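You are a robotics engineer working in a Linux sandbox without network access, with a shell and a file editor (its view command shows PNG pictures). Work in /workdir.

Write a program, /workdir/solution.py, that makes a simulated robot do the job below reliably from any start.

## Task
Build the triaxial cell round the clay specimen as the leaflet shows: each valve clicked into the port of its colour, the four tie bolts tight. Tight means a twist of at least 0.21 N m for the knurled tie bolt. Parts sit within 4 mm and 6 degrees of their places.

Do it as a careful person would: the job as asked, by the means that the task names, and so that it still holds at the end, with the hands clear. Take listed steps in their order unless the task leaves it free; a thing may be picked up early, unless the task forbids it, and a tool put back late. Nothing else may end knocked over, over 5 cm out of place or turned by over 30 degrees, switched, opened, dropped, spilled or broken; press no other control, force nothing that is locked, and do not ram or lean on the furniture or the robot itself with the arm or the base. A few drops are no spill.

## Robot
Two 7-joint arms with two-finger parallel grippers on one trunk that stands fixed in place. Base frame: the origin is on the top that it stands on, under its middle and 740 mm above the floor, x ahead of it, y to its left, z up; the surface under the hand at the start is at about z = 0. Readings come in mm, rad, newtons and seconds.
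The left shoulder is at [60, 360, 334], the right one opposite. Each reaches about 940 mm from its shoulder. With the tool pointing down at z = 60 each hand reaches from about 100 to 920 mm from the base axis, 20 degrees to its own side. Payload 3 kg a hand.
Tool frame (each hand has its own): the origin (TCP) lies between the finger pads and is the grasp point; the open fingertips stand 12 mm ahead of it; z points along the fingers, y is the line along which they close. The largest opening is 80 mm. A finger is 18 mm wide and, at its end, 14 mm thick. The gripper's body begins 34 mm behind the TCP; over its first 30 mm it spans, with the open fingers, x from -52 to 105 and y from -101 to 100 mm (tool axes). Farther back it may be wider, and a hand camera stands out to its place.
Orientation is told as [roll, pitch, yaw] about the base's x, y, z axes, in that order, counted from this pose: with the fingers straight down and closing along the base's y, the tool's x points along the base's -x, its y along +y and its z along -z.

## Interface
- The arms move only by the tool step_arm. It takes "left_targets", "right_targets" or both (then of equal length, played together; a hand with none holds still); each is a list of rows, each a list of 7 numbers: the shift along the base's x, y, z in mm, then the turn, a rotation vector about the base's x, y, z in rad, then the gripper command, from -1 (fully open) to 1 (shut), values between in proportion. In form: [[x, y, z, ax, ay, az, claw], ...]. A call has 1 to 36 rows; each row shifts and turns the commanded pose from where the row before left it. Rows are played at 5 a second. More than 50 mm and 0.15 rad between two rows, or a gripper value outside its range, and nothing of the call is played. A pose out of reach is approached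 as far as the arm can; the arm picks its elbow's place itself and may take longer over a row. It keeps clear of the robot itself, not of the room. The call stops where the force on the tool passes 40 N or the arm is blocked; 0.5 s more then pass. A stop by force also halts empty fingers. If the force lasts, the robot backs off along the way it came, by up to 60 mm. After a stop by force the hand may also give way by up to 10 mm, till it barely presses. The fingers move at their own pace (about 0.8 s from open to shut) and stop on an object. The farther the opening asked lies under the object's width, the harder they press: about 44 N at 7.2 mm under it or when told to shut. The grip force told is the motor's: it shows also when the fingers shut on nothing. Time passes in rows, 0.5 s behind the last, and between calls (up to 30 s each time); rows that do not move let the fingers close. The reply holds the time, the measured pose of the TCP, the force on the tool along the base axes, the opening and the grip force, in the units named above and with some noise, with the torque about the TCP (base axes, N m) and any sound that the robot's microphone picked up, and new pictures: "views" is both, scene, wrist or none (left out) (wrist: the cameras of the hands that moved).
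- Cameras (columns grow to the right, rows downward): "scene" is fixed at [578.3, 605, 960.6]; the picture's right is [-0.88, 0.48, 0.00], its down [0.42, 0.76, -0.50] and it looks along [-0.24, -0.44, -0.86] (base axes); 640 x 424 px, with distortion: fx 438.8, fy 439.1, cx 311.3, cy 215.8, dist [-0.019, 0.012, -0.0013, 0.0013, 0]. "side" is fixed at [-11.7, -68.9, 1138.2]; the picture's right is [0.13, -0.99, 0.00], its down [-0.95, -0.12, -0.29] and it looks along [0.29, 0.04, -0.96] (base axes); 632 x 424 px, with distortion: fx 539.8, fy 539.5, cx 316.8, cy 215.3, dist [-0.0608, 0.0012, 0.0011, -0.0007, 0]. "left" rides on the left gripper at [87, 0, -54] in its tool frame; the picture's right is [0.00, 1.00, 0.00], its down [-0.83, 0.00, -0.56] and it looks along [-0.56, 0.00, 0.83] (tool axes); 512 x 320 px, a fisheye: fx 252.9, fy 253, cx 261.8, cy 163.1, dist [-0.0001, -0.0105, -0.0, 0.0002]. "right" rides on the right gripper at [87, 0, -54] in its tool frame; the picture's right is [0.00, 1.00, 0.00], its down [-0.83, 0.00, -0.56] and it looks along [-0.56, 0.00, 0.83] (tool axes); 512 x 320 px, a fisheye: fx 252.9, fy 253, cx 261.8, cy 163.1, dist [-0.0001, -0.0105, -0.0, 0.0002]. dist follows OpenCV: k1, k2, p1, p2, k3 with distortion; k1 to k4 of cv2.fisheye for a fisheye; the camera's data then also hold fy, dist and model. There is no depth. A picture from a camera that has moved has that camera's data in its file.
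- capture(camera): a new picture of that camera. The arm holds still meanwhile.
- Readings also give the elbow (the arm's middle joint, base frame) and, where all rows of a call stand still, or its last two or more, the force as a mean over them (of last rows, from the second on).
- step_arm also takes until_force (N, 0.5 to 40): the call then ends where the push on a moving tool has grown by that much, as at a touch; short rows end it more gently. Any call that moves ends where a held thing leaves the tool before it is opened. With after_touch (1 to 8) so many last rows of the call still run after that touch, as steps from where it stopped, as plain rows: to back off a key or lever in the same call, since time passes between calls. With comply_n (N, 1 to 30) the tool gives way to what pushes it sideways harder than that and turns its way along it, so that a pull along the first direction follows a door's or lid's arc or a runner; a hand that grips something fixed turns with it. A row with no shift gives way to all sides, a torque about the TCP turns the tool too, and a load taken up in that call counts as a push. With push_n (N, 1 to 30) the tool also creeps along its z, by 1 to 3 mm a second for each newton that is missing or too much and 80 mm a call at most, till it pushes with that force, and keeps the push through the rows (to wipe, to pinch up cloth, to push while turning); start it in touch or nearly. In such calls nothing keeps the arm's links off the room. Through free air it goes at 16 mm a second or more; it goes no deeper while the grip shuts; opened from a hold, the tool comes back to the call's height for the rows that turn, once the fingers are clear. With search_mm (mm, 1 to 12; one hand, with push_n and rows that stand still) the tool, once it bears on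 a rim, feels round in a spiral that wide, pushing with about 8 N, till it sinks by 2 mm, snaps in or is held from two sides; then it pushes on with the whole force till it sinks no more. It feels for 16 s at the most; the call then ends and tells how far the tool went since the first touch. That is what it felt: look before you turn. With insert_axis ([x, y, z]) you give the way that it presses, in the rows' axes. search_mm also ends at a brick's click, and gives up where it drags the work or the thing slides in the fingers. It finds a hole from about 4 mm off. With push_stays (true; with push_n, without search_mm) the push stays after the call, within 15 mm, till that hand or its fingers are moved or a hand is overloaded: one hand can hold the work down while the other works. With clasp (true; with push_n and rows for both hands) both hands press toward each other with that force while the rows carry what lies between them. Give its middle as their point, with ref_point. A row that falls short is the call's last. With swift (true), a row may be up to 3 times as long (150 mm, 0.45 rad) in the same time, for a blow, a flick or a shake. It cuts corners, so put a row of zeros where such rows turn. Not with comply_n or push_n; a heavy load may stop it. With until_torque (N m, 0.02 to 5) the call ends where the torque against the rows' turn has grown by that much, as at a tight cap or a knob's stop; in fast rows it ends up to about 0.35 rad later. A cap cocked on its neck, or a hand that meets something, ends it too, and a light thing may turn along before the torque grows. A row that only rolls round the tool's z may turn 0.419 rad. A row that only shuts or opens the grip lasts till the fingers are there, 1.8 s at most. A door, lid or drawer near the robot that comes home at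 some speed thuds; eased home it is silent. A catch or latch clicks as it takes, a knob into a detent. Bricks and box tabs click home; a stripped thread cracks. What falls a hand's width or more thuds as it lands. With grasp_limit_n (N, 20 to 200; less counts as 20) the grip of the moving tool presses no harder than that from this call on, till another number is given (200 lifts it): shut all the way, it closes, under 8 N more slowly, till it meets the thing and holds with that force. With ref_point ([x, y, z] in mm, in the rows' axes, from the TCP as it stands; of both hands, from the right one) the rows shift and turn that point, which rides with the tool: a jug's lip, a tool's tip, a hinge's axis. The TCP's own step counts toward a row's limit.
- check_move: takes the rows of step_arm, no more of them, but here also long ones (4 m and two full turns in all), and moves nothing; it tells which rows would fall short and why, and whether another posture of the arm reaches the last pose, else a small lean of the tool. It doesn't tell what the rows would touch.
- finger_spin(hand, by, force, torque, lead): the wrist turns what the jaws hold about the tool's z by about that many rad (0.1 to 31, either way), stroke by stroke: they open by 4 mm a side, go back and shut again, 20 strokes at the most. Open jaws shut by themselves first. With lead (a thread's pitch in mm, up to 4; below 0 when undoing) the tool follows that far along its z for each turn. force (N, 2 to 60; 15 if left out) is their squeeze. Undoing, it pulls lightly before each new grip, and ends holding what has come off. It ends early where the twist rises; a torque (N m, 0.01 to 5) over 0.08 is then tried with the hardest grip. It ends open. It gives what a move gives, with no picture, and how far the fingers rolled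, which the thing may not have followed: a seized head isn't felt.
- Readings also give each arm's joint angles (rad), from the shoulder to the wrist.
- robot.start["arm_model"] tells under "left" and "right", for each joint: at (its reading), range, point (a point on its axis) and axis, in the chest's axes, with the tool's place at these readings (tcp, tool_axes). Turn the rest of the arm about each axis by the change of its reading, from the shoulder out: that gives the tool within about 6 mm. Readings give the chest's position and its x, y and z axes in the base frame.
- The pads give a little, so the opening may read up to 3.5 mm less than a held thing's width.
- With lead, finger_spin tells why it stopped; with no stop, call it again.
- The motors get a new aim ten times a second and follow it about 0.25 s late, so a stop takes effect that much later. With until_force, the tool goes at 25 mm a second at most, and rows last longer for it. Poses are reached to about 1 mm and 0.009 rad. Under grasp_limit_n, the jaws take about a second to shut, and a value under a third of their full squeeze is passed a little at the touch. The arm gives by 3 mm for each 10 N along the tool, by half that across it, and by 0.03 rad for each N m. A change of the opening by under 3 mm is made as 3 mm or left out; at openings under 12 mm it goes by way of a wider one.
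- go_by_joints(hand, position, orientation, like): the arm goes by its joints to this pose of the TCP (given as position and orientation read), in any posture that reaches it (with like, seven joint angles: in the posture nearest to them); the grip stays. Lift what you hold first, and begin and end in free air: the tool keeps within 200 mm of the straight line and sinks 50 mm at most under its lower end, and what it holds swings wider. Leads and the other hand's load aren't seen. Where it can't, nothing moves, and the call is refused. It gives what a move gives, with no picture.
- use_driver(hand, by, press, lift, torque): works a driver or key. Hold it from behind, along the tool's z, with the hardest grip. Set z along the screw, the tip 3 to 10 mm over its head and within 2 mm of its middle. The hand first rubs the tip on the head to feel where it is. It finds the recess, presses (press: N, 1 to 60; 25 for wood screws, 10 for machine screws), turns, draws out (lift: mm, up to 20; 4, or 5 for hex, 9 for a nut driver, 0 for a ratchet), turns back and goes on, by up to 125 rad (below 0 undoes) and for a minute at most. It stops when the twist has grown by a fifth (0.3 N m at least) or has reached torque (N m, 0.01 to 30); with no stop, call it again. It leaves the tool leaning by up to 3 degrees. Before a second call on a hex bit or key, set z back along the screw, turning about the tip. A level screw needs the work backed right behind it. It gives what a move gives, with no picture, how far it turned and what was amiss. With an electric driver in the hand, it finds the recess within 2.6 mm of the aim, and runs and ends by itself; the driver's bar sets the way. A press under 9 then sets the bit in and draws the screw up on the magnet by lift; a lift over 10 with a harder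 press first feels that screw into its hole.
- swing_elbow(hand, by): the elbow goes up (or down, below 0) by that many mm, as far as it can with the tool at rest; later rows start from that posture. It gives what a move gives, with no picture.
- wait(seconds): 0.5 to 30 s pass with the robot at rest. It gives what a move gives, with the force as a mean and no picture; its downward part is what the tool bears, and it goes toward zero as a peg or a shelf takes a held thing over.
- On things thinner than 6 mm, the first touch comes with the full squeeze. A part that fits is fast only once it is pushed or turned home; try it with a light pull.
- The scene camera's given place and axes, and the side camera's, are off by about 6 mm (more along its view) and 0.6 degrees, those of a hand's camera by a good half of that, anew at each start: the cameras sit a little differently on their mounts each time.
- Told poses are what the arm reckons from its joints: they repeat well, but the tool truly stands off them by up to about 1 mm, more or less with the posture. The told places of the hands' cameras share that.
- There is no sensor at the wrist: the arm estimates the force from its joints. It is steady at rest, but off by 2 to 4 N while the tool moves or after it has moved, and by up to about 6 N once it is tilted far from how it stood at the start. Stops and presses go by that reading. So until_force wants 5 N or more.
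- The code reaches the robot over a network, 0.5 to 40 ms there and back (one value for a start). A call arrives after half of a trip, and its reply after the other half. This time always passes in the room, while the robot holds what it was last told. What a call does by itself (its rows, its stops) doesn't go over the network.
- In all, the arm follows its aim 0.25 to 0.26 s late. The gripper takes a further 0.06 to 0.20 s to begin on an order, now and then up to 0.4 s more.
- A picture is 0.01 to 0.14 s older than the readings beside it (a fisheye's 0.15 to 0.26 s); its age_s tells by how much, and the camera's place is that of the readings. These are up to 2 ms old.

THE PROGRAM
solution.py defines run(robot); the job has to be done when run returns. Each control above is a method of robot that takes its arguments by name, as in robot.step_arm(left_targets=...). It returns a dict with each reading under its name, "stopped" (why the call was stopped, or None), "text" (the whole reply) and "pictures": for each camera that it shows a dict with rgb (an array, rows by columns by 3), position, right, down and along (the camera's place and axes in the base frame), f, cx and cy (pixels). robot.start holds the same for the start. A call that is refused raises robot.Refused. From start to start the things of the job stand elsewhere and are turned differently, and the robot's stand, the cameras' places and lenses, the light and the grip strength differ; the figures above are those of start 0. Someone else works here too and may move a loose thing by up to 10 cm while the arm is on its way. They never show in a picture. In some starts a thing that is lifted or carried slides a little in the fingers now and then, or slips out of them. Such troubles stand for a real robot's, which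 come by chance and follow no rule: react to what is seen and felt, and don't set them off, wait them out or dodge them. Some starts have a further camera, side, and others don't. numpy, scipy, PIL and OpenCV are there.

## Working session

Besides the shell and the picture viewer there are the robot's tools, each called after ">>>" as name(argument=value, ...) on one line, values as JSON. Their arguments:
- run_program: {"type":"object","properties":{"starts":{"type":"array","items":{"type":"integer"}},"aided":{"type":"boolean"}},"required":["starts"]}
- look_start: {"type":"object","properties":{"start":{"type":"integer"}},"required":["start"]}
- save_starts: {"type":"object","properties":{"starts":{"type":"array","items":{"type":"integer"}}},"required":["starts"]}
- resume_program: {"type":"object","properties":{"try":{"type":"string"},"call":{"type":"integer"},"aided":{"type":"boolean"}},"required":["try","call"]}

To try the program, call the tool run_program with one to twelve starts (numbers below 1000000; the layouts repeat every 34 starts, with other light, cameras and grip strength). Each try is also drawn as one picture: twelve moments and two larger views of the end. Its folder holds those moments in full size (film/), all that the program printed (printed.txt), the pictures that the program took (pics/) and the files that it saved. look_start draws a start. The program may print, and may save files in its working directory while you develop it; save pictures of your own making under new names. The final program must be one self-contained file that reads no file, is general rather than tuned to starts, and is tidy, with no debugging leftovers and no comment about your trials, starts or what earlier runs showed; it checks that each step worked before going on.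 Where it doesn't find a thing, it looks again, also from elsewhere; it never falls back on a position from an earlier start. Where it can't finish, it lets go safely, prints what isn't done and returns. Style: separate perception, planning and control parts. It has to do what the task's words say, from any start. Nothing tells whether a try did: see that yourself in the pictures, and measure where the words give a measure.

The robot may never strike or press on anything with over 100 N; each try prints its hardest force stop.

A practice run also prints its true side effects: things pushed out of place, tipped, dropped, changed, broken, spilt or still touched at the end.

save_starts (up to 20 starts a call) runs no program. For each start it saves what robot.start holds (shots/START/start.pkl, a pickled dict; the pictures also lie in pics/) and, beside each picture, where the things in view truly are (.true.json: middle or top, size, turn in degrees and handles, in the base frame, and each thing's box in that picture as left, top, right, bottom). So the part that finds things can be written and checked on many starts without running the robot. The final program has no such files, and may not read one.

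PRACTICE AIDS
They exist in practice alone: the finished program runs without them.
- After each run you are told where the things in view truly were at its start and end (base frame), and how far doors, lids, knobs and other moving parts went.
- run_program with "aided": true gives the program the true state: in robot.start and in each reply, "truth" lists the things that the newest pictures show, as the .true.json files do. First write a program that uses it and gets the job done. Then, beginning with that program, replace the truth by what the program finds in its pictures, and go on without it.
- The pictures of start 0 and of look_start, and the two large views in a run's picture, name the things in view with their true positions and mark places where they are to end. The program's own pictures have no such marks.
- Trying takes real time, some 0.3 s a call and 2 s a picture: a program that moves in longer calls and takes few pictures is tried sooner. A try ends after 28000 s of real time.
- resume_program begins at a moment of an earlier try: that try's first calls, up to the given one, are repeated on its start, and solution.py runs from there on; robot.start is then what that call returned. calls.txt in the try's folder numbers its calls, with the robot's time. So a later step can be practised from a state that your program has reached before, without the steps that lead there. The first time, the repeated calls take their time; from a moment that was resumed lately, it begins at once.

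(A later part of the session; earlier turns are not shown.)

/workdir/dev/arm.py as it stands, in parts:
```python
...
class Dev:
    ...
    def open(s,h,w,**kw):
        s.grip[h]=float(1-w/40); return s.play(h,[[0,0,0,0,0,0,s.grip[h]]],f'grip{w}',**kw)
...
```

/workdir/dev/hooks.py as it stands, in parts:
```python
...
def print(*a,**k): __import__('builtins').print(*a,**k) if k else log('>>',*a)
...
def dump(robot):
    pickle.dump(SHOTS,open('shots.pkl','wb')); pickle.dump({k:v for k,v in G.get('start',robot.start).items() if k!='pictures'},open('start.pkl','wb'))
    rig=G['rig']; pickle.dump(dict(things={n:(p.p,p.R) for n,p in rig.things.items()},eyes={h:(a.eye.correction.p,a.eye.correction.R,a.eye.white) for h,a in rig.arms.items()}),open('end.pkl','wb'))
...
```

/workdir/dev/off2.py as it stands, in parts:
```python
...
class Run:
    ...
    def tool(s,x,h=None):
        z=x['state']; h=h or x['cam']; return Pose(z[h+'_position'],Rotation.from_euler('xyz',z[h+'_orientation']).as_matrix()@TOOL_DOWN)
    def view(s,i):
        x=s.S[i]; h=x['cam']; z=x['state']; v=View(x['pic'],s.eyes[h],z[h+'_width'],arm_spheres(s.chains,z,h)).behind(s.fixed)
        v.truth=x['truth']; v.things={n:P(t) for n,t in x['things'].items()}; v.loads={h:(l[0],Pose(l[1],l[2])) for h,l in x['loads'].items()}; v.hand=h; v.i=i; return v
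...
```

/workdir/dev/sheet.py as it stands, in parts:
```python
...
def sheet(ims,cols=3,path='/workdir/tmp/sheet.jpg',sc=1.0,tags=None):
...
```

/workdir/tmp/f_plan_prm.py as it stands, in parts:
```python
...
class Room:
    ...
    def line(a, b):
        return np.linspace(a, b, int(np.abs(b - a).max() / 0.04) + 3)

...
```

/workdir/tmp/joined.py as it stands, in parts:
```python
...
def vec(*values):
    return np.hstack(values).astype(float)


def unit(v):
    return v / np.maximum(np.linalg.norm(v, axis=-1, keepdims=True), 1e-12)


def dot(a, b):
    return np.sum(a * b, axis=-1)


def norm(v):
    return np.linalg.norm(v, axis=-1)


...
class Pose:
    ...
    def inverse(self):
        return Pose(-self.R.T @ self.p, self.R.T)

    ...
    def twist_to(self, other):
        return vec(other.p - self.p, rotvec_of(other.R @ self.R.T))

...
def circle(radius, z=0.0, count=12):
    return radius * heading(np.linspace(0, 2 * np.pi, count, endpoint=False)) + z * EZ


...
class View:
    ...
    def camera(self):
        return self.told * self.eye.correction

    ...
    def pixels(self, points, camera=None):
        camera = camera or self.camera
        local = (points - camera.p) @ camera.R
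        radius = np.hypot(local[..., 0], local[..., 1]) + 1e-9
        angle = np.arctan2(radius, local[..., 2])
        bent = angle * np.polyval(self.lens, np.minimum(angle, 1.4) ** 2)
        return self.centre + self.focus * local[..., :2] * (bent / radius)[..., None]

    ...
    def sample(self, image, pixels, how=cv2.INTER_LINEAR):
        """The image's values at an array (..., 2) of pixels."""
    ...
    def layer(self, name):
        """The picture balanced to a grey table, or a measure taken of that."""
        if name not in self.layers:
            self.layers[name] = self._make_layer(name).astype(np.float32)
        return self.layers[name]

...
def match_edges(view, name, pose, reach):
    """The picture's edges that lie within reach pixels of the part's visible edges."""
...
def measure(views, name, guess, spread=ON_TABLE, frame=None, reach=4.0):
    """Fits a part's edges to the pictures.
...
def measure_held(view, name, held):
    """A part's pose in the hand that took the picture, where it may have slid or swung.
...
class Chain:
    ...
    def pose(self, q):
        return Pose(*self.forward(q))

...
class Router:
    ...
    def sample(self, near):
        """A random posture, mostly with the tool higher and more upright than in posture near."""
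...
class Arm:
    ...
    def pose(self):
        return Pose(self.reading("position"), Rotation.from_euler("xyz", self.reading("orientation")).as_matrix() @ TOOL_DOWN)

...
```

```bash
cd /workdir; cat dev/off2.py dev/sheet.py dev/sum.sh dev/lib.py; ls runs | tail -12; grep -n "held bolt\|held piston" runs/031_start*/log.txt | cut -c1-220
```

```text
from off import *
def P(t): return Pose(*t)
class Run:
    def __init__(s,pat):
        s.d=d=sorted(glob.glob('/workdir/runs/'+pat))[-1]
        s.S=pickle.load(open(d+'/shots.pkl','rb')); s.st=pickle.load(open(d+'/start.pkl','rb')); e=pickle.load(open(d+'/end.pkl','rb'))
        s.things={n:P(t) for n,t in e['things'].items()}
        s.chains={h:Chain(s.st,h) for h in('left','right')}; s.eyes={h:Eye() for h in s.chains}
        for x in s.S: s.eyes[x['cam']].note(s.tool(x),x['pic'])
        for h,y in s.eyes.items(): y.correction=P(e['eyes'][h][:2]); y.white=e['eyes'][h][2]; y.calibrated=True
        s.fixed=MAST+robot_solids(s.chains['left'])+robot_solids(s.chains['right'])
    def tool(s,x,h=None):
        z=x['state']; h=h or x['cam']; return Pose(z[h+'_position'],Rotation.from_euler('xyz',z[h+'_orientation']).as_matrix()@TOOL_DOWN)
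    def view(s,i):
        x=s.S[i]; h=x['cam']; z=x['state']; v=View(x['pic'],s.eyes[h],z[h+'_width'],arm_spheres(s.chains,z,h)).behind(s.fixed)
        v.truth=x['truth']; v.things={n:P(t) for n,t in x['things'].items()}; v.loads={h:(l[0],Pose(l[1],l[2])) for h,l in x['loads'].items()}; v.hand=h; v.i=i; return v
    def truth(s,idx):
        T={}
        for i in idx:
            for t in s.S[i]['truth'] or []: T[(t['name'],tuple(t['centre']))]=t
        return list(T.values())
import sys,pickle,numpy as np,cv2,glob
def lastrun(pat='*'): return sorted(glob.glob('/workdir/runs/'+pat))[-1]
def sheet(ims,cols=3,path='/workdir/tmp/sheet.jpg',sc=1.0,tags=None):
    out=[]
    H=max(i.shape[0] for i in ims); W=max(i.shape[1] for i in ims)
    for k,im in enumerate(ims):
        b=np.zeros((H,W,3),np.uint8); b[:im.shape[0],:im.shape[1]]=im if im.ndim==3 else im[...,None]
        b=cv2.resize(b,None,fx=sc,fy=sc,interpolation=cv2.INTER_CUBIC if sc>1 else cv2.INTER_AREA)
        if tags: cv2.putText(b,str(tags[k]),(4,16),0,0.55,(0,255,255),1,cv2.LINE_AA)
        out.append(b)
    while len(out)%cols: out.append(np.zeros_like(out[0]))
    cv2.imwrite(path,np.vstack([np.hstack(out[i:i+cols]) for i in range(0,len(out),cols)]),[1,92])
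if __name__=='__main__':
    S=pickle.load(open(lastrun(sys.argv[1]+'*')+'/shots.pkl','rb'))
    idx=eval(sys.argv[2]) if len(sys.argv)>2 else range(len(S))
    sheet([S[i]['pic']['rgb'][:,:,::-1] for i in idx],int(sys.argv[3]) if len(sys.argv)>3 else 3,sc=float(sys.argv[4]) if len(sys.argv)>4 else 1,tags=[f"{i} {S[i]['tag']}" for i in idx])
def planeview(p,c,ex,ey,half,sc=5,grid=10):
    from geo import project
    g=np.arange(-half,half,1/sc); U,V=np.meshgrid(g,-g)
    P=np.asarray(c,float)+U[...,None]*np.asarray(ex,float)+V[...,None]*np.asarray(ey,float); uv=project(p,P).astype(np.float32)
    im=cv2.remap(np.ascontiguousarray(p['rgb'][:,:,::-1]),uv[...,0],uv[...,1],cv2.INTER_CUBIC)
    if grid:
        for a in np.arange(-(half//grid)*grid,half,grid):
            for b in np.arange(-(half//grid)*grid,half,grid):
                cv2.circle(im,(int(round((a+half)*sc)),int(round((half-b)*sc))),2 if (a==0 or b==0) else 1,(255,0,255),-1)
    return im
def circles(p,c,spec,sc=4,half=70,axis=(0,0,1)):
    from geo import project
    axis=np.array(axis,float); e1=np.cross(axis,[0.3,0.2,0.1] if abs(axis[2])>.9 else [0,0,1]); e1/=np.linalg.norm(e1); e2=np.cross(axis,e1)
    u0=project(p,np.array(c,float)+axis*np.mean([z for r,z in spec]))
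    M=np.array([[sc,0,sc*(half-u0[0])],[0,sc,sc*(half-u0[1])]])
    im=cv2.warpAffine(np.ascontiguousarray(p['rgb'][:,:,::-1]),M,(2*half*sc,2*half*sc),flags=cv2.INTER_CUBIC)
    t=np.linspace(0,2*np.pi,48,endpoint=False)
    for r,z in spec:
        for u in project(p,np.array(c,float)+axis*z+r*(np.cos(t)[:,None]*e1+np.sin(t)[:,None]*e2)):
            q=M@[*u,1]; cv2.circle(im,(int(q[0]*16),int(q[1]*16)),14,(255,0,255),-1,cv2.LINE_AA,4)
    return im
#!/bin/bash
for d in /workdir/runs/$1_start${2:-*}; do echo "--- $(basename $d) $(grep -E '\] real' $d/log.txt)"; grep -E '>> |Error|Budget' $d/log.txt | sed 's/; the commanded pose.*//; s/Trouble: //; s/ >> / /' | cut -c1-${W:-130} | head -${N:-14}; done
import glob,os,pickle
_src=''.join(open(f).read() for f in sorted(glob.glob('/workdir/src/*.py')))
open('/workdir/tmp/joined.py','w').write(_src)
exec(compile(_src,'/workdir/tmp/joined.py','exec'),globals())
np.set_printoptions(precision=2,suppress=True,linewidth=170)
def load(i): return pickle.load(open(f'/workdir/shots/{i}/start.pkl','rb'))
027_start5
028_start0
029_start0
030_start0
031_start14
031_start15
031_start16
031_start17
031_start18
031_start19
031_start20
031_start9
runs/031_start14/log.txt:310:[ 836.3]    held bolt 1 #91 q0.83 n118 moved [ 0.07 -0.78  0.03  0.19 -0.   -0.  ] err [103.4 455.4 207.4] tilt 0.4/0 before err [103.8 455.2 207.4] tilt 0.3/0
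runs/031_start14/log.txt:313:[ 838.4]    held bolt 1 #92 q0.75 n118 moved [ 0.02  0.09  0.02 -0.02  0.   -0.  ] err [103.1 454.5 180.5] tilt 0.3/0 before err [103.  454.4 180.6] tilt 0.3/0
runs/031_start14/log.txt:338:[ 879.3]    held bolt 2 #95 q0.69 n118 moved [-0.61  0.23 -0.03 -0.04 -0.   -0.  ] err [ 1.5 -0.3 -0.4] tilt 0.2/0 before err [ 1.9  0.3 -0.4] tilt 0.2/0
runs/031_start14/log.txt:341:[ 883.5]    held bolt 2 #96 q0.73 n118 moved [-0.12  0.08 -0.   -0.02 -0.   -0.  ] err [ 0.9 -0.1  0.3] tilt 0.5/0 before err [1.  0.  0.3] tilt 0.4/0
runs/031_start14/log.txt:364:[ 919.3]    held bolt 3 #99 q0.77 n117 moved [-6.44 -0.72  2.56  0.19  0.    0.  ] err [-88.5   4.8 192. ] tilt 0.3/0 before err [-86.4  10.9 194.6] tilt 0.1/0
runs/031_start14/log.txt:367:[ 922.3]    held bolt 3 #100 q0.80 n117 moved [-0.07 -0.2  -0.01  0.1  -0.   -0.  ] err [-87.1  10.1 167.9] tilt 0.0/0 before err [-87.1  10.1 167.9] tilt 0.1/0
runs/031_start14/log.txt:423:[1032.2]    held bolt 3 #101 q0.74 n116 moved [-0.01 -0.08  0.01  0.04  0.   -0.  ] err [-87.5  10.2 194.9] tilt 0.0/0 before err [-87.5  10.2 194.9] tilt 0.1/0
runs/031_start14/log.txt:426:[1035.7]    held bolt 3 #102 q0.79 n116 moved [-0.02  0.12 -0.   -0.02 -0.   -0.  ] err [-86.8  10.1 167.5] tilt 0.0/0 before err [-86.9  10.1 167.5] tilt 0.0/0
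runs/031_start14/log.txt:482:[1145.5]    held bolt 4 #105 q0.94 n122 moved [-1.85  0.45 -0.04 -0.09 -0.    0.03] err [-0.4 -1.3 -0.1] tilt 0.1/0 before err [ 0.3  0.3 -0.7] tilt 0.1/0
runs/031_start14/log.txt:485:[1148.2]    held bolt 4 #106 q0.92 n122 moved [-0.19 -0.02  0.01  0.01  0.   -0.  ] err [-0.8 -1.5  0.4] tilt 0.2/0 before err [-0.7 -1.4  0.4] tilt 0.2/0
runs/031_start15/log.txt:324:[ 852.7]    held bolt 1 #93 q0.75 n116 moved [-0.31  0.    0.   -0.03  0.   -0.  ] err [ 0.1 -0.1 -0.4] tilt 0.1/0 before err [ 0.1  0.2 -0.4] tilt 0.2/0
runs/031_start15/log.txt:327:[ 854.8]    held bolt 1 #94 q0.77 n117 moved [-0.33  0.17  0.01 -0.07  0.   -0.  ] err [-0.1 -0.3 -0.2] tilt 0.1/0 before err [-0.2 -0.  -0.2] tilt 0.1/0
runs/031_start15/log.txt:350:[ 895.2]    held bolt 2 #97 q0.70 n117 moved [-0.56 -1.    0.01  0.24  0.   -0.  ] err [ 0.1 -2.  -0.5] tilt 0.3/0 before err [ 0.6 -1.3 -0.5] tilt 0.2/0
runs/031_start15/log.txt:353:[ 898.7]    held bolt 2 #98 q0.78 n117 moved [-0.78 -0.09 -0.02  0.05 -0.   -0.  ] err [ 0.1 -3.3 -0.1] tilt 0.5/0 before err [-0.1 -2.5 -0.1] tilt 0.5/0
runs/031_start15/log.txt:376:[ 946.6]    held bolt 3 #101 q0.82 n119 moved [-0.21  0.61  0.01 -0.1  -0.   -0.  ] err [-86.3  14.5 194.8] tilt 0.2/0 before err [-86.7  14.2 194.8] tilt 0.1/0
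runs/031_start15/log.txt:379:[ 949.5]    held bolt 3 #102 q0.84 n119 moved [-0.27 -0.01 -0.01 -0.    0.    0.  ] err [-84.8  15.8 166.8] tilt 0.3/0 before err [-85.   15.9 166.8] tilt 0.3/0
runs/031_start15/log.txt:420:[1019.4]    held bolt 4 #105 q0.81 n119 moved [-0.91 -0.56  0.02  0.18  0.   -0.  ] err [-12.2 -87.7 194.3] tilt 0.1/0 before err [-12.8 -87.  194.4] tilt 0.1/0
runs/031_start15/log.txt:423:[1022.2]    held bolt 4 #106 q0.73 n119 moved [-0.12 -0.21  0.05  0.08 -0.   -0.  ] err [ 86.2 -13.5 167.6] tilt 0.3/0 before err [ 86.1 -13.4 167.6] tilt 0.4/0
runs/031_start15/log.txt:671:[1784.4]    held piston #121 q0.92 n82 moved [-0.76 -0.11 -0.03 -0.   -0.    0.  ] err [-0.1 -1.5  0.4] tilt 0.1/0 before err [-0.6 -0.9  0.4] tilt 0.1/0
runs/031_start15/log.txt:674:[1786.5]    held piston #122 q0.93 n82 moved [-0.55  0.   -0.03 -0.02  0.    0.  ] err [ 0.9 -1.8 -0.2] tilt 0.1/0 before err [ 0.5 -1.4 -0.2] tilt 0.1/0
runs/031_start16/log.txt:278:[ 774.4]    held bolt 1 #87 q0.74 n117 moved [-0.03 -0.55 -0.01  0.2  -0.   -0.  ] err [-88.8 359.3 207. ] tilt 0.1/0 before err [-88.8 359.5 207. ] tilt 0.2/0
runs/031_start16/log.txt:281:[ 779.3]    held bolt 1 #88 q0.81 n117 moved [ 0.2  -0.11 -0.01  0.08 -0.   -0.  ] err [-85.5 358.9 180.3] tilt 0.8/0 before err [-85.4 358.9 180.3] tilt 0.8/0
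runs/031_start16/log.txt:304:[ 825.9]    held bolt 2 #91 q0.78 n116 moved [-0.49  0.35 -0.01 -0.08 -0.    0.  ] err [ 0.5 -0.3 -0.4] tilt 0.4/0 before err [-0.  -0.3 -0.4] tilt 0.3/0
runs/031_start16/log.txt:307:[ 830.1]    held bolt 2 #92 q0.78 n116 moved [-0.16  0.25  0.01 -0.09  0.    0.  ] err [ 0.9  0.4 -0.1] tilt 0.2/0 before err [ 0.7  0.4 -0.1] tilt 0.2/0
runs/031_start16/log.txt:330:[ 872.1]    held bolt 3 #95 q0.77 n118 moved [-0.89  0.25  0.   -0.03 -0.    0.  ] err [ -1.2 -88.5 194. ] tilt 0.2/0 before err [ -2.1 -88.5 194. ] tilt 0.2/0
runs/031_start16/log.txt:333:[ 875.6]    held bolt 3 #96 q0.74 n118 moved [-0.03 -0.13  0.02  0.05 -0.   -0.  ] err [ -0.3 -87.3 167.6] tilt 0.4/0 before err [ -0.3 -87.2 167.6] tilt 0.4/0
runs/031_start16/log.txt:356:[ 915.9]    held bolt 4 #99 q0.88 n118 moved [-0.61  0.07 -0.02 -0.01  0.   -0.  ] err [0.8 0.8 0.4] tilt 0.1/0 before err [0.2 0.9 0.4] tilt 0.1/0
runs/031_start16/log.txt:359:[ 919.4]    held bolt 4 #100 q0.88 n118 moved [-0.07  0.07 -0.   -0.02 -0.   -0.  ] err [ 0.7  0.5 -0.2] tilt 0.7/1 before err [ 0.7  0.4 -0.2] tilt 0.7/1
runs/031_start16/log.txt:650:[1754.1]    held piston #119 q0.87 n83 moved [-0.38  0.02 -0.01  0.02  0.    0.  ] err [ 0.5 -0.4  0.9] tilt 0.0/0 before err [ 0.2 -0.1  0.8] tilt 0.1/0
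runs/031_start16/log.txt:653:[1756.2]    held piston #120 q0.89 n83 moved [-0.   -0.01 -0.    0.02  0.   -0.  ] err [0.9 0.2 0.4] tilt 0.0/0 before err [0.8 0.2 0.4] tilt 0.0/0
runs/031_start17/log.txt:294:[ 799.9]    held bolt 1 #89 q0.84 n117 moved [-1.15 -0.08 -0.06 -0.02  0.    0.  ] err [ 1.  -0.8 -0.6] tilt 0.0/0 before err [ 0.8  0.4 -0.6] tilt 0.0/0
runs/031_start17/log.txt:297:[ 802.8]    held bolt 1 #90 q0.79 n117 moved [-0.17  0.02  0.   -0.03  0.    0.  ] err [ 0.5 -0.3 -0.1] tilt 0.0/0 before err [ 0.4 -0.1 -0.1] tilt 0.0/0
runs/031_start17/log.txt:320:[ 842.1]    held bolt 2 #93 q0.81 n118 moved [-1.03  0.46 -0.   -0.05 -0.   -0.  ] err [ 86.4 -90.4 194.2] tilt 0.2/0 before err [ 85.3 -90.5 194.2] tilt 0.2/0
runs/031_start17/log.txt:323:[ 845.7]    held bolt 2 #94 q0.80 n118 moved [-0.01 -0.12  0.01  0.03 -0.    0.  ] err [ 87.4 -86.7 167.4] tilt 0.7/0 before err [ 87.4 -86.6 167.4] tilt 0.7/0
runs/031_start17/log.txt:346:[ 891.7]    held bolt 3 #97 q0.92 n118 moved [-5.67 -0.85  1.94  0.16 -0.    0.  ] err [ 2.7 -4.5 -1.6] tilt 0.3/0 before err [0.3 0.6 0.4] tilt 0.2/0
runs/031_start17/log.txt:349:[ 894.8]    held bolt 3 #98 q0.92 n119 moved [-0.04 -0.21  0.03  0.08  0.   -0.  ] err [ 3.2 -4.7 -2.3] tilt 0.4/0 before err [ 3.3 -4.6 -2.3] tilt 0.3/0
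runs/031_start17/log.txt:410:[1015.9]    held bolt 4 #101 q0.85 n119 moved [ 0.24  0.47  0.04 -0.12 -0.    0.  ] err [ 88.4  -9.6 193.4] tilt 0.3/6 before err [ 88.5  -9.9 193.5] tilt 0.2/6
runs/031_start17/log.txt:413:[1018.7]    held bolt 4 #102 q0.86 n119 moved [ 0.01  0.2   0.03 -0.07 -0.    0.  ] err [ 88.4  -6.8 166.2] tilt 0.3/6 before err [ 88.4  -6.9 166.2] tilt 0.4/6
runs/031_start18/log.txt:342:[ 927.5]    held bolt 1 #97 q0.93 n118 moved [-1.2  -0.58 -0.    0.12  0.    0.  ] err [-51.  430.2 207.7] tilt 0.2/0 before err [-52.1 430.9 207.7] tilt 0.1/0
runs/031_start18/log.txt:345:[ 931.8]    held bolt 1 #98 q0.91 n118 moved [-0.22  0.09  0.03 -0.02  0.   -0.  ] err [-51.3 433.1 180. ] tilt 0.3/0 before err [-51.6 433.1 180. ] tilt 0.3/0
runs/031_start18/log.txt:368:[ 967.2]    held bolt 2 #101 q0.76 n117 moved [-0.89 -0.42 -0.01  0.08  0.    0.  ] err [ 42.3 348.3 207.4] tilt 0.2/0 before err [ 41.5 348.9 207.4] tilt 0.2/0
runs/031_start18/log.txt:371:[ 971.4]    held bolt 2 #102 q0.75 n117 moved [-0.21 -0.03 -0.01 -0.01 -0.    0.  ] err [ 41.5 350.2 180.4] tilt 0.6/0 before err [ 41.3 350.3 180.4] tilt 0.7/0
runs/031_start19/log.txt:331:[ 906.7]    held bolt 1 #93 q0.93 n118 moved [-0.56 -0.24  0.    0.11 -0.   -0.  ] err [ 2.3 -0.8 -0.4] tilt 0.1/0 before err [ 1.8 -0.6 -0.4] tilt 0.2/0
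runs/031_start19/log.txt:334:[ 910.9]    held bolt 1 #94 q0.92 n118 moved [-0.06 -0.12  0.03  0.05  0.   -0.  ] err [ 1.7 -1.1 -0.6] tilt 0.1/0 before err [ 1.6 -1.1 -0.6] tilt 0.1/0
runs/031_start19/log.txt:357:[ 953.6]    held bolt 2 #97 q0.88 n117 moved [-0.83 -0.11 -0.01  0.09 -0.    0.  ] err [ 93.1 -85.5 194.7] tilt 0.3/0 before err [ 92.2 -85.4 194.7] tilt 0.2/0
runs/031_start19/log.txt:360:[ 957.1]    held bolt 2 #98 q0.83 n117 moved [ 0.01  0.14  0.02 -0.03  0.   -0.  ] err [ 91.  -85.7 167.5] tilt 1.0/0 before err [ 91.  -85.7 167.6] tilt 1.0/0
runs/031_start19/log.txt:383:[ 993.8]    held bolt 3 #101 q0.83 n118 moved [-0.83 -0.11 -0.01  0.06  0.   -0.  ] err [ 1.2 -1.2  0.5] tilt 0.2/0 before err [ 0.4 -0.9  0.5] tilt 0.2/0
runs/031_start19/log.txt:386:[ 998.8]    held bolt 3 #102 q0.89 n118 moved [-0.08  0.02  0.01  0.01 -0.   -0.  ] err [ 1.5 -0.2 -0.3] tilt 0.5/1 before err [ 1.4 -0.3 -0.3] tilt 0.5/1
runs/031_start19/log.txt:411:[1037.4]    held bolt 4 #105 q0.76 n118 moved [-1.22  0.84 -0.03 -0.19  0.   -0.  ] err [ 88.9   2.3 194.3] tilt 0.3/0 before err [ 87.6   2.4 194.3] tilt 0.2/0
runs/031_start19/log.txt:414:[1040.8]    held bolt 4 #106 q0.80 n118 moved [-0.09  0.09  0.01 -0.02 -0.   -0.  ] err [ 86.8   2.4 167.2] tilt 0.5/0 before err [ 86.7   2.4 167.2] tilt 0.5/0
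runs/031_start19/log.txt:652:[1733.6]    held piston #121 q0.90 n82 moved [ 0.14 -0.09 -0.02  0.1  -0.   -0.  ] err [-0.6 -1.2  0.6] tilt 0.2/0 before err [-0.6 -1.4  0.5] tilt 0.1/0
runs/031_start19/log.txt:655:[1736.4]    held piston #122 q0.82 n82 moved [ 0.25  0.02 -0.01  0.03  0.   -0.  ] err [ 0.4 -1.  -0.1] tilt 0.3/0 before err [ 0.2 -1.3 -0.1] tilt 0.3/0
runs/031_start20/log.txt:312:[ 900.5]    held bolt 1 #93 q0.90 n117 moved [-0.92 -0.55 -0.02  0.18 -0.   -0.  ] err [1.8 0.1 0.2] tilt 0.2/0 before err [1.  0.5 0.2] tilt 0.1/0
runs/031_start20/log.txt:315:[ 905.5]    held bolt 1 #94 q0.91 n117 moved [-0.01  0.1   0.02 -0.03 -0.    0.  ] err [ 1.7 -0.3  0.1] tilt 0.2/0 before err [ 1.7 -0.4  0.1] tilt 0.3/0
runs/031_start20/log.txt:352:[ 986.8]    held bolt 2 #101 q0.73 n116 moved [-0.57 -0.41  0.02  0.14 -0.    0.  ] err [-0.8 -0.4 -0.1] tilt 0.2/1 before err [-1.3 -0.1 -0. ] tilt 0.1/1
runs/031_start20/log.txt:355:[ 991.0]    held bolt 2 #102 q0.80 n116 moved [-0.12  0.02  0.04  0.01 -0.   -0.  ] err [-0.3  0.5  0.3] tilt 0.2/1 before err [-0.5  0.4  0.3] tilt 0.2/1
runs/031_start20/log.txt:396:[1068.0]    held bolt 3 #109 q0.88 n120 moved [-0.68 -0.62 -0.01  0.16  0.   -0.  ] err [-87.1   4.3 194.1] tilt 0.1/0 before err [ -3.6 -87.2 194.1] tilt 0.2/0
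runs/031_start20/log.txt:399:[1070.8]    held bolt 3 #110 q0.86 n120 moved [-0.04 -0.19 -0.01  0.08  0.   -0.  ] err [ -4.3 -87.2 167.9] tilt 0.1/0 before err [ -4.3 -87.1 167.9] tilt 0.1/0
runs/031_start20/log.txt:422:[1107.5]    held bolt 4 #113 q0.70 n116 moved [-0.69  0.13 -0.01 -0.06  0.   -0.  ] err [  6.3  86.9 194.6] tilt 0.2/0 before err [  5.6  87.  194.5] tilt 0.1/0
runs/031_start20/log.txt:425:[1113.2]    held bolt 4 #114 q0.75 n117 moved [-0.07  0.02  0.03 -0.04 -0.    0.  ] err [ 86.6  -2.1 167.6] tilt 0.5/0 before err [ 86.6  -2.  167.6] tilt 0.6/0
runs/031_start20/log.txt:673:[1864.0]    held piston #129 q0.84 n75 moved [ 0.55 -0.15  0.03  0.05  0.    0.01] err [-0.2  0.4 -0.2] tilt 0.3/0 before err [ 0.4  0.4 -0.3] tilt 0.2/0
runs/031_start20/log.txt:676:[1868.3]    held piston #130 q0.91 n75 moved [-0.2  -0.07  0.01  0.03 -0.    0.  ] err [-0.5  0.4  0.1] tilt 0.2/0 before err [-0.7  0.4  0.1] tilt 0.2/0
runs/031_start9/log.txt:387:[1051.3]    held bolt 1 #110 q0.86 n119 moved [-5.65 -0.69  1.29  0.21  0.    0.  ] err [-6.   0.8 -2.1] tilt 0.4/0 before err [-0.4  0.4 -0.8] tilt 0.2/0
runs/031_start9/log.txt:390:[1054.3]    held bolt 1 #111 q0.85 n120 moved [-0.28  0.05  0.02 -0.01  0.   -0.  ] err [-5.9  0.1 -2.6] tilt 0.5/1 before err [-5.6  0.1 -2.6] tilt 0.5/1
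runs/031_start9/log.txt:439:[1148.9]    held bolt 2 #114 q0.80 n118 moved [-0.56 -0.01 -0.02 -0.05  0.    0.  ] err [ 96.9 -76.9 202.3] tilt 0.2/1 before err [ 97.4 -76.7 202.3] tilt 0.2/1
runs/031_start9/log.txt:442:[1153.1]    held bolt 2 #115 q0.80 n118 moved [-0.22  0.02 -0.01 -0.02  0.    0.  ] err [ 94.7 -80.5 175.9] tilt 0.9/1 before err [ 94.9 -80.4 175.9] tilt 0.9/1
runs/031_start9/log.txt:479:[1222.4]    held bolt 3 #122 q0.83 n118 moved [-2.2   0.48 -0.02 -0.13 -0.    0.  ] err [ 1.3 -1.   0.1] tilt 0.2/0 before err [-0.7 -0.1  0. ] tilt 0.1/0
runs/031_start9/log.txt:482:[1225.8]    held bolt 3 #123 q0.92 n118 moved [-0.26  0.01  0.02 -0.02 -0.    0.  ] err [ 1.4 -1.  -0.3] tilt 0.4/0 before err [ 1.2 -0.8 -0.3] tilt 0.4/0
runs/031_start9/log.txt:505:[1260.1]    held bolt 4 #126 q0.86 n118 moved [-0.73 -0.23 -0.02  0.02  0.   -0.  ] err [ 85.9   8.1 202.6] tilt 0.2/1 before err [ 85.3   8.4 202.6] tilt 0.2/1
runs/031_start9/log.txt:508:[1265.0]    held bolt 4 #127 q0.83 n119 moved [-1.89  0.23 -0.02 -0.07 -0.   -0.  ] err [ 91.5   7.7 175.3] tilt 0.9/1 before err [ 89.7   8.1 175.3] tilt 0.9/1
runs/031_start9/log.txt:795:[2036.7]    held piston #142 q0.88 n79 moved [-0.15 -0.03 -0.01  0.   -0.    0.  ] err [-0.6  0.   0.3] tilt 0.2/0 before err [-0.7  0.1  0.2] tilt 0.2/0
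runs/031_start9/log.txt:798:[2039.4]    held piston #143 q0.86 n79 moved [-0.29 -0.09  0.    0.03 -0.    0.  ] err [ 0.1  0.8 -0.1] tilt 0.4/0 before err [-0.1  1.  -0.1] tilt 0.3/0
```

```bash
cd /workdir; cat src/e_kin.py | sed -n 1,60p; grep -n "insert_bolt" runs/031_start17/log.txt | head
```

```text
# ============================================================================
# Planning: the arms, the room and ways through it
# ============================================================================

def beads(a, b, radius, spacing=0.7):
    """Spheres (x, y, z, r) along a line."""
    a, b = np.array(a, float), np.array(b, float)
    count = int(np.ceil(norm(b - a) / (radius * spacing))) + 1
    return np.c_[np.linspace(a, b, count), np.full(count, radius)]


def hand_spheres(side):
    """The gripper's body, its camera and the wrist's last link, in the tool frame."""
    parts = [beads([0, -82, z], [0, 82, z], 23, 0.9) for z in (-58, -84)]
    parts += [beads([x, -94, -42], [x, 94, -42], 9, 1.4) for x in (-12, 12)]
    parts += [beads([0, y, -43], [0, y, -95], 10, 1.5) for y in (-93, 93)]
    parts += [beads([-41, -8, z], [-41, 8, z], 14, 1.2) for z in (-55, -72)]
    parts += [beads([92, -4, -60], [92, 4, -60], 18), beads([82, 0, -70], [35, 0, -98], 15, 1.2),
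              beads([0, 0, -122], [0, 0, -160], 47), beads([0, -70, -126], [0, 74, -126], 25, 1.0),
              beads([0, -98, -85], [0, -98, -118], 14, 1.2)]
    return np.vstack(parts) * [1, -side, 1, 1]


def finger_spheres(opening):
    half = []
    for x in (-5, 5):
        half += [beads([x, 4.5, 7.5], [x, 4.5, -6], 4.7, 1.0), beads([x, 9.5, 7.5], [x, 10.5, -6], 4.7, 1.0)]
    half.append(beads([0, 11, -12], [0, 17, -30], 11.5))
    half = np.vstack(half) + [0, opening / 2, 0, 0]
    return np.vstack([half, half * [1, -1, 1, 1]])


class Chain:
    """One arm's kinematics and shape.  Methods take joint angles as arrays (..., 7)."""

    LEVER = 300.0

    def __init__(self, start, hand):
        model = start["arm_model"][hand]
        chest = Pose(start["chest position"], np.array(start["chest axes"], float).T)
        self.side = 1 if hand == "left" else -1
        self.zero = np.array(model["at"])
        self.low, self.high = np.array(model["range"]).T
        self.points = chest(model["point"])
        self.axes = unit(np.array(model["axis"]) @ chest.R.T)
        self.tool = chest * Pose(model["tcp"], Rotation.from_matrix(np.array(model["tool_axes"]).T).as_matrix())
        self.shoulder = self.points[0]
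        self.skew = np.array([np.cross(np.eye(3), a) for a in self.axes])
        self.link_of, self.links = self._link_spheres()
        self.hand = hand_spheres(self.side)

    def _link_spheres(self):
        shoulder, _, upper, elbow, wrist, _, last = self.points
        axes, inward = self.axes, -self.side * self.axes[5]
        fore = unit(axes[4] * dot(axes[4], wrist - elbow))
        root = wrist - fore * dot(wrist - elbow, fore)
        hub = last + self.tool.axis * dot(wrist - last, self.tool.axis)
        groups = [(0, beads(shoulder - 72 * axes[1], shoulder + 72 * axes[1], 60, 1.2)),
                  (2, beads(shoulder + 0.35 * (upper - shoulder), shoulder + 0.85 * (upper - shoulder), 63)),
                  (3, beads(elbow - 58 * axes[3], elbow + 58 * axes[3], 58, 1.0)),
286:[ 779.8] == insert_bolt bolt 1
312:[ 822.1] == insert_bolt bolt 2
338:[ 866.2] == insert_bolt bolt 3
402:[ 993.0] == insert_bolt bolt 4
```

```bash
cd /workdir/dev; cat > t_held.py <<'E'
from off2 import *
import sheet as sh
def draw(v,name,pose,sc=3,box=(150,60,370,320)):
    x0,y0,x1,y1=box
    im=cv2.resize(np.ascontiguousarray(v.rgb[y0:y1,x0:x1,::-1]),None,fx=sc,fy=sc,interpolation=cv2.INTER_CUBIC)
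    if pose is None: return im
    m=match_edges(v,name,pose,1.5)
    for p in v.pixels(pose(m.points)):
        cv2.circle(im,(int(((p[0]-x0+0.5)*sc-0.5)*16),int(((p[1]-y0+0.5)*sc-0.5)*16)),16,(255,0,255),-1,cv2.LINE_AA,4)
    return im
if __name__=='__main__':
    ims=[]
    for pat,i in(('031_start17',97),('031_start14',99)):
        r=Run(pat); v=r.view(i); name,held=v.loads[v.hand]
        f=measure_held(v,name,held)
        first=measure([v],name,v.tool*held,vec(1,0.3,0.15,0.003,0,0.003),v.tool)
        print(f.quality,held.twist_to(f.pose),first.quality,held.twist_to(v.tool.inverse()*first.pose),held.p)
        box=(190,130,340,300)
        ims+=[draw(v,name,None,4,box),draw(v,name,first.pose,4,box),draw(v,name,v.tool*f.pose,4,box)]
    sh.sheet(ims,3,sc=0.8)
E
python3 t_held.py
```

```text
0.9217899360608056 [-5.71 -0.88  1.97  0.    0.    0.  ] 0.6115916482299247 [-0.82 -0.41 -0.02  0.   -0.    0.  ] [ -0.36   0.   183.8 ]
0.7304444680491533 [-5.49 -0.79  2.04  0.   -0.    0.  ] 0.6385955937411375 [-0.82 -1.01 -0.04  0.   -0.    0.  ] [ -0.73   0.   183.6 ]
```

View /workdir/tmp/sheet.jpg

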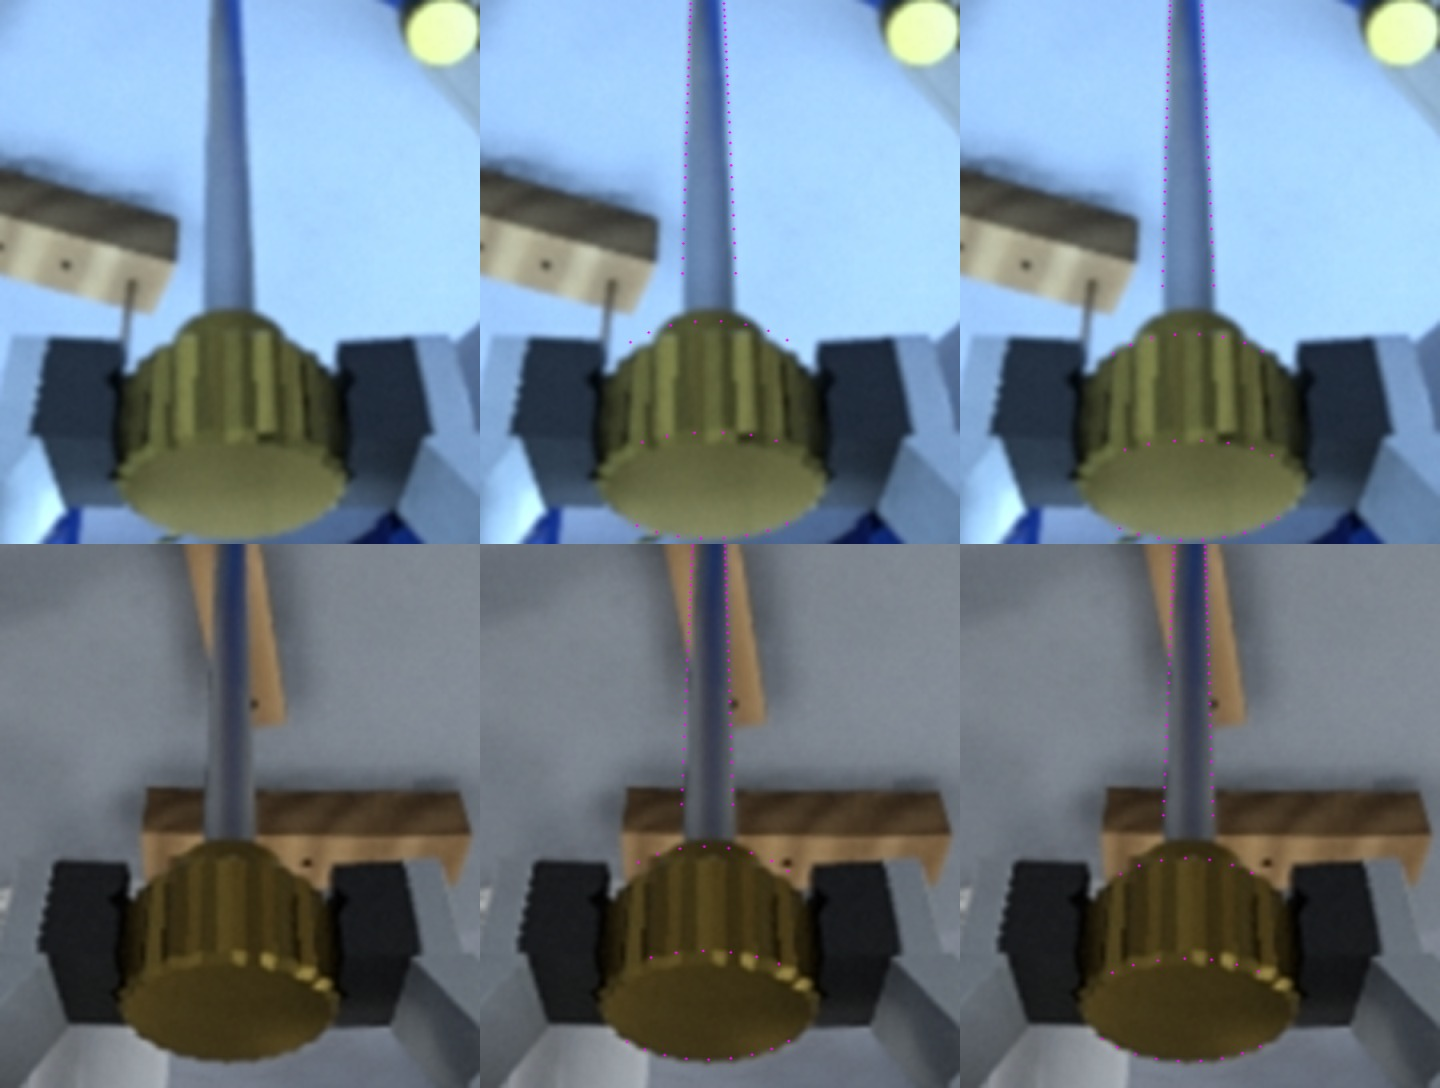

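```bash
cd /workdir/dev; cat > t_bolt.py <<'E'
from t_held import *
V=[]
for s in(9,14,15,16,17,18,19,20):
    r=Run(f'031_start{s}'); seen=set()
    for i,x in enumerate(r.S):
        l=x['loads'].get(x['cam'])
        if x['tag']=='aim' and l and l[0].startswith('bolt') and l[0] not in seen:
            seen.add(l[0]); v=r.view(i); held=v.loads[v.hand][1]
            f=measure([v],'bolt',v.tool*held,vec(0,0.5,0,0.003,0,0),v.tool)
            v.pose=f.pose; v.tag=(s,i); V.append(v)
    del r
# mean picture in bolt-based coordinates: warp each on the plane through the axis facing the camera
acc=[]
for v in V:
    ys,zs=np.meshgrid(np.arange(-20,20,0.1),np.arange(130,215,0.1))
    yy=v.tool.R[:,1]; ax=v.pose.axis; yy=unit(yy-ax*dot(yy,ax))
    P=v.pose.p+ys[...,None]*yy+zs[...,None]*ax
    c=v.sample(v.layer('contrast'),v.pixels(P))
    g=np.sqrt(sum(cv2.Sobel(cv2.GaussianBlur(c,None,1.5),-1,*o)**2 for o in((1,0),(0,1))).sum(-1))
    acc.append((c,g/np.percentile(g,95)))
g=np.mean([np.minimum(a[1],1.5) for a in acc],0); c=np.mean([a[0][...,0] for a in acc],0)
pickle.dump((g,c),open('/workdir/tmp/boltmean.pkl','wb'))
v=V[0]; eye=v.pose.inverse()(v.camera.p); print(len(V),eye,np.std([np.abs(u.pose.inverse()(u.camera.p))[2] for u in V]))
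ex=np.mean([norm(u.pose.inverse()(u.camera.p)[:2]) for u in V]); ez=np.mean([u.pose.inverse()(u.camera.p)[2] for u in V]); print(ex,ez)
def proj(x,y,z): t=ex/(ex-x); return (y*t+20)*10,(ez+(z-ez)*t-130)*10
im=cv2.cvtColor((g/g.max()*255).astype(np.uint8),cv2.COLOR_GRAY2BGR); im2=im.copy()
t=np.linspace(0,2*np.pi,40)
for r_,z in((13.75,191),(13.75,175),(8,167)):
    for a,b in zip(*proj(r_*np.cos(t),r_*np.sin(t),z)): cv2.circle(im2,(int(a),int(b)),1,(255,0,255),-1)
for s in(1,-1): cv2.line(im2,(200+s*40,0),(200+s*40,300),(0,255,0),1)
sh.sheet([im,im2,cv2.cvtColor((255*(c-c.min())/np.ptp(c)).astype(np.uint8),cv2.COLOR_GRAY2BGR)],3)
print(g[20:120].mean(0)[:200].argmax(),200+g[20:120].mean(0)[200:].argmax())
E
python3 t_bolt.py
```

```text
30 [-82.02  36.8  238.33] 5.190426080159205
86.90151432725935 237.32724501279097
161 239
```

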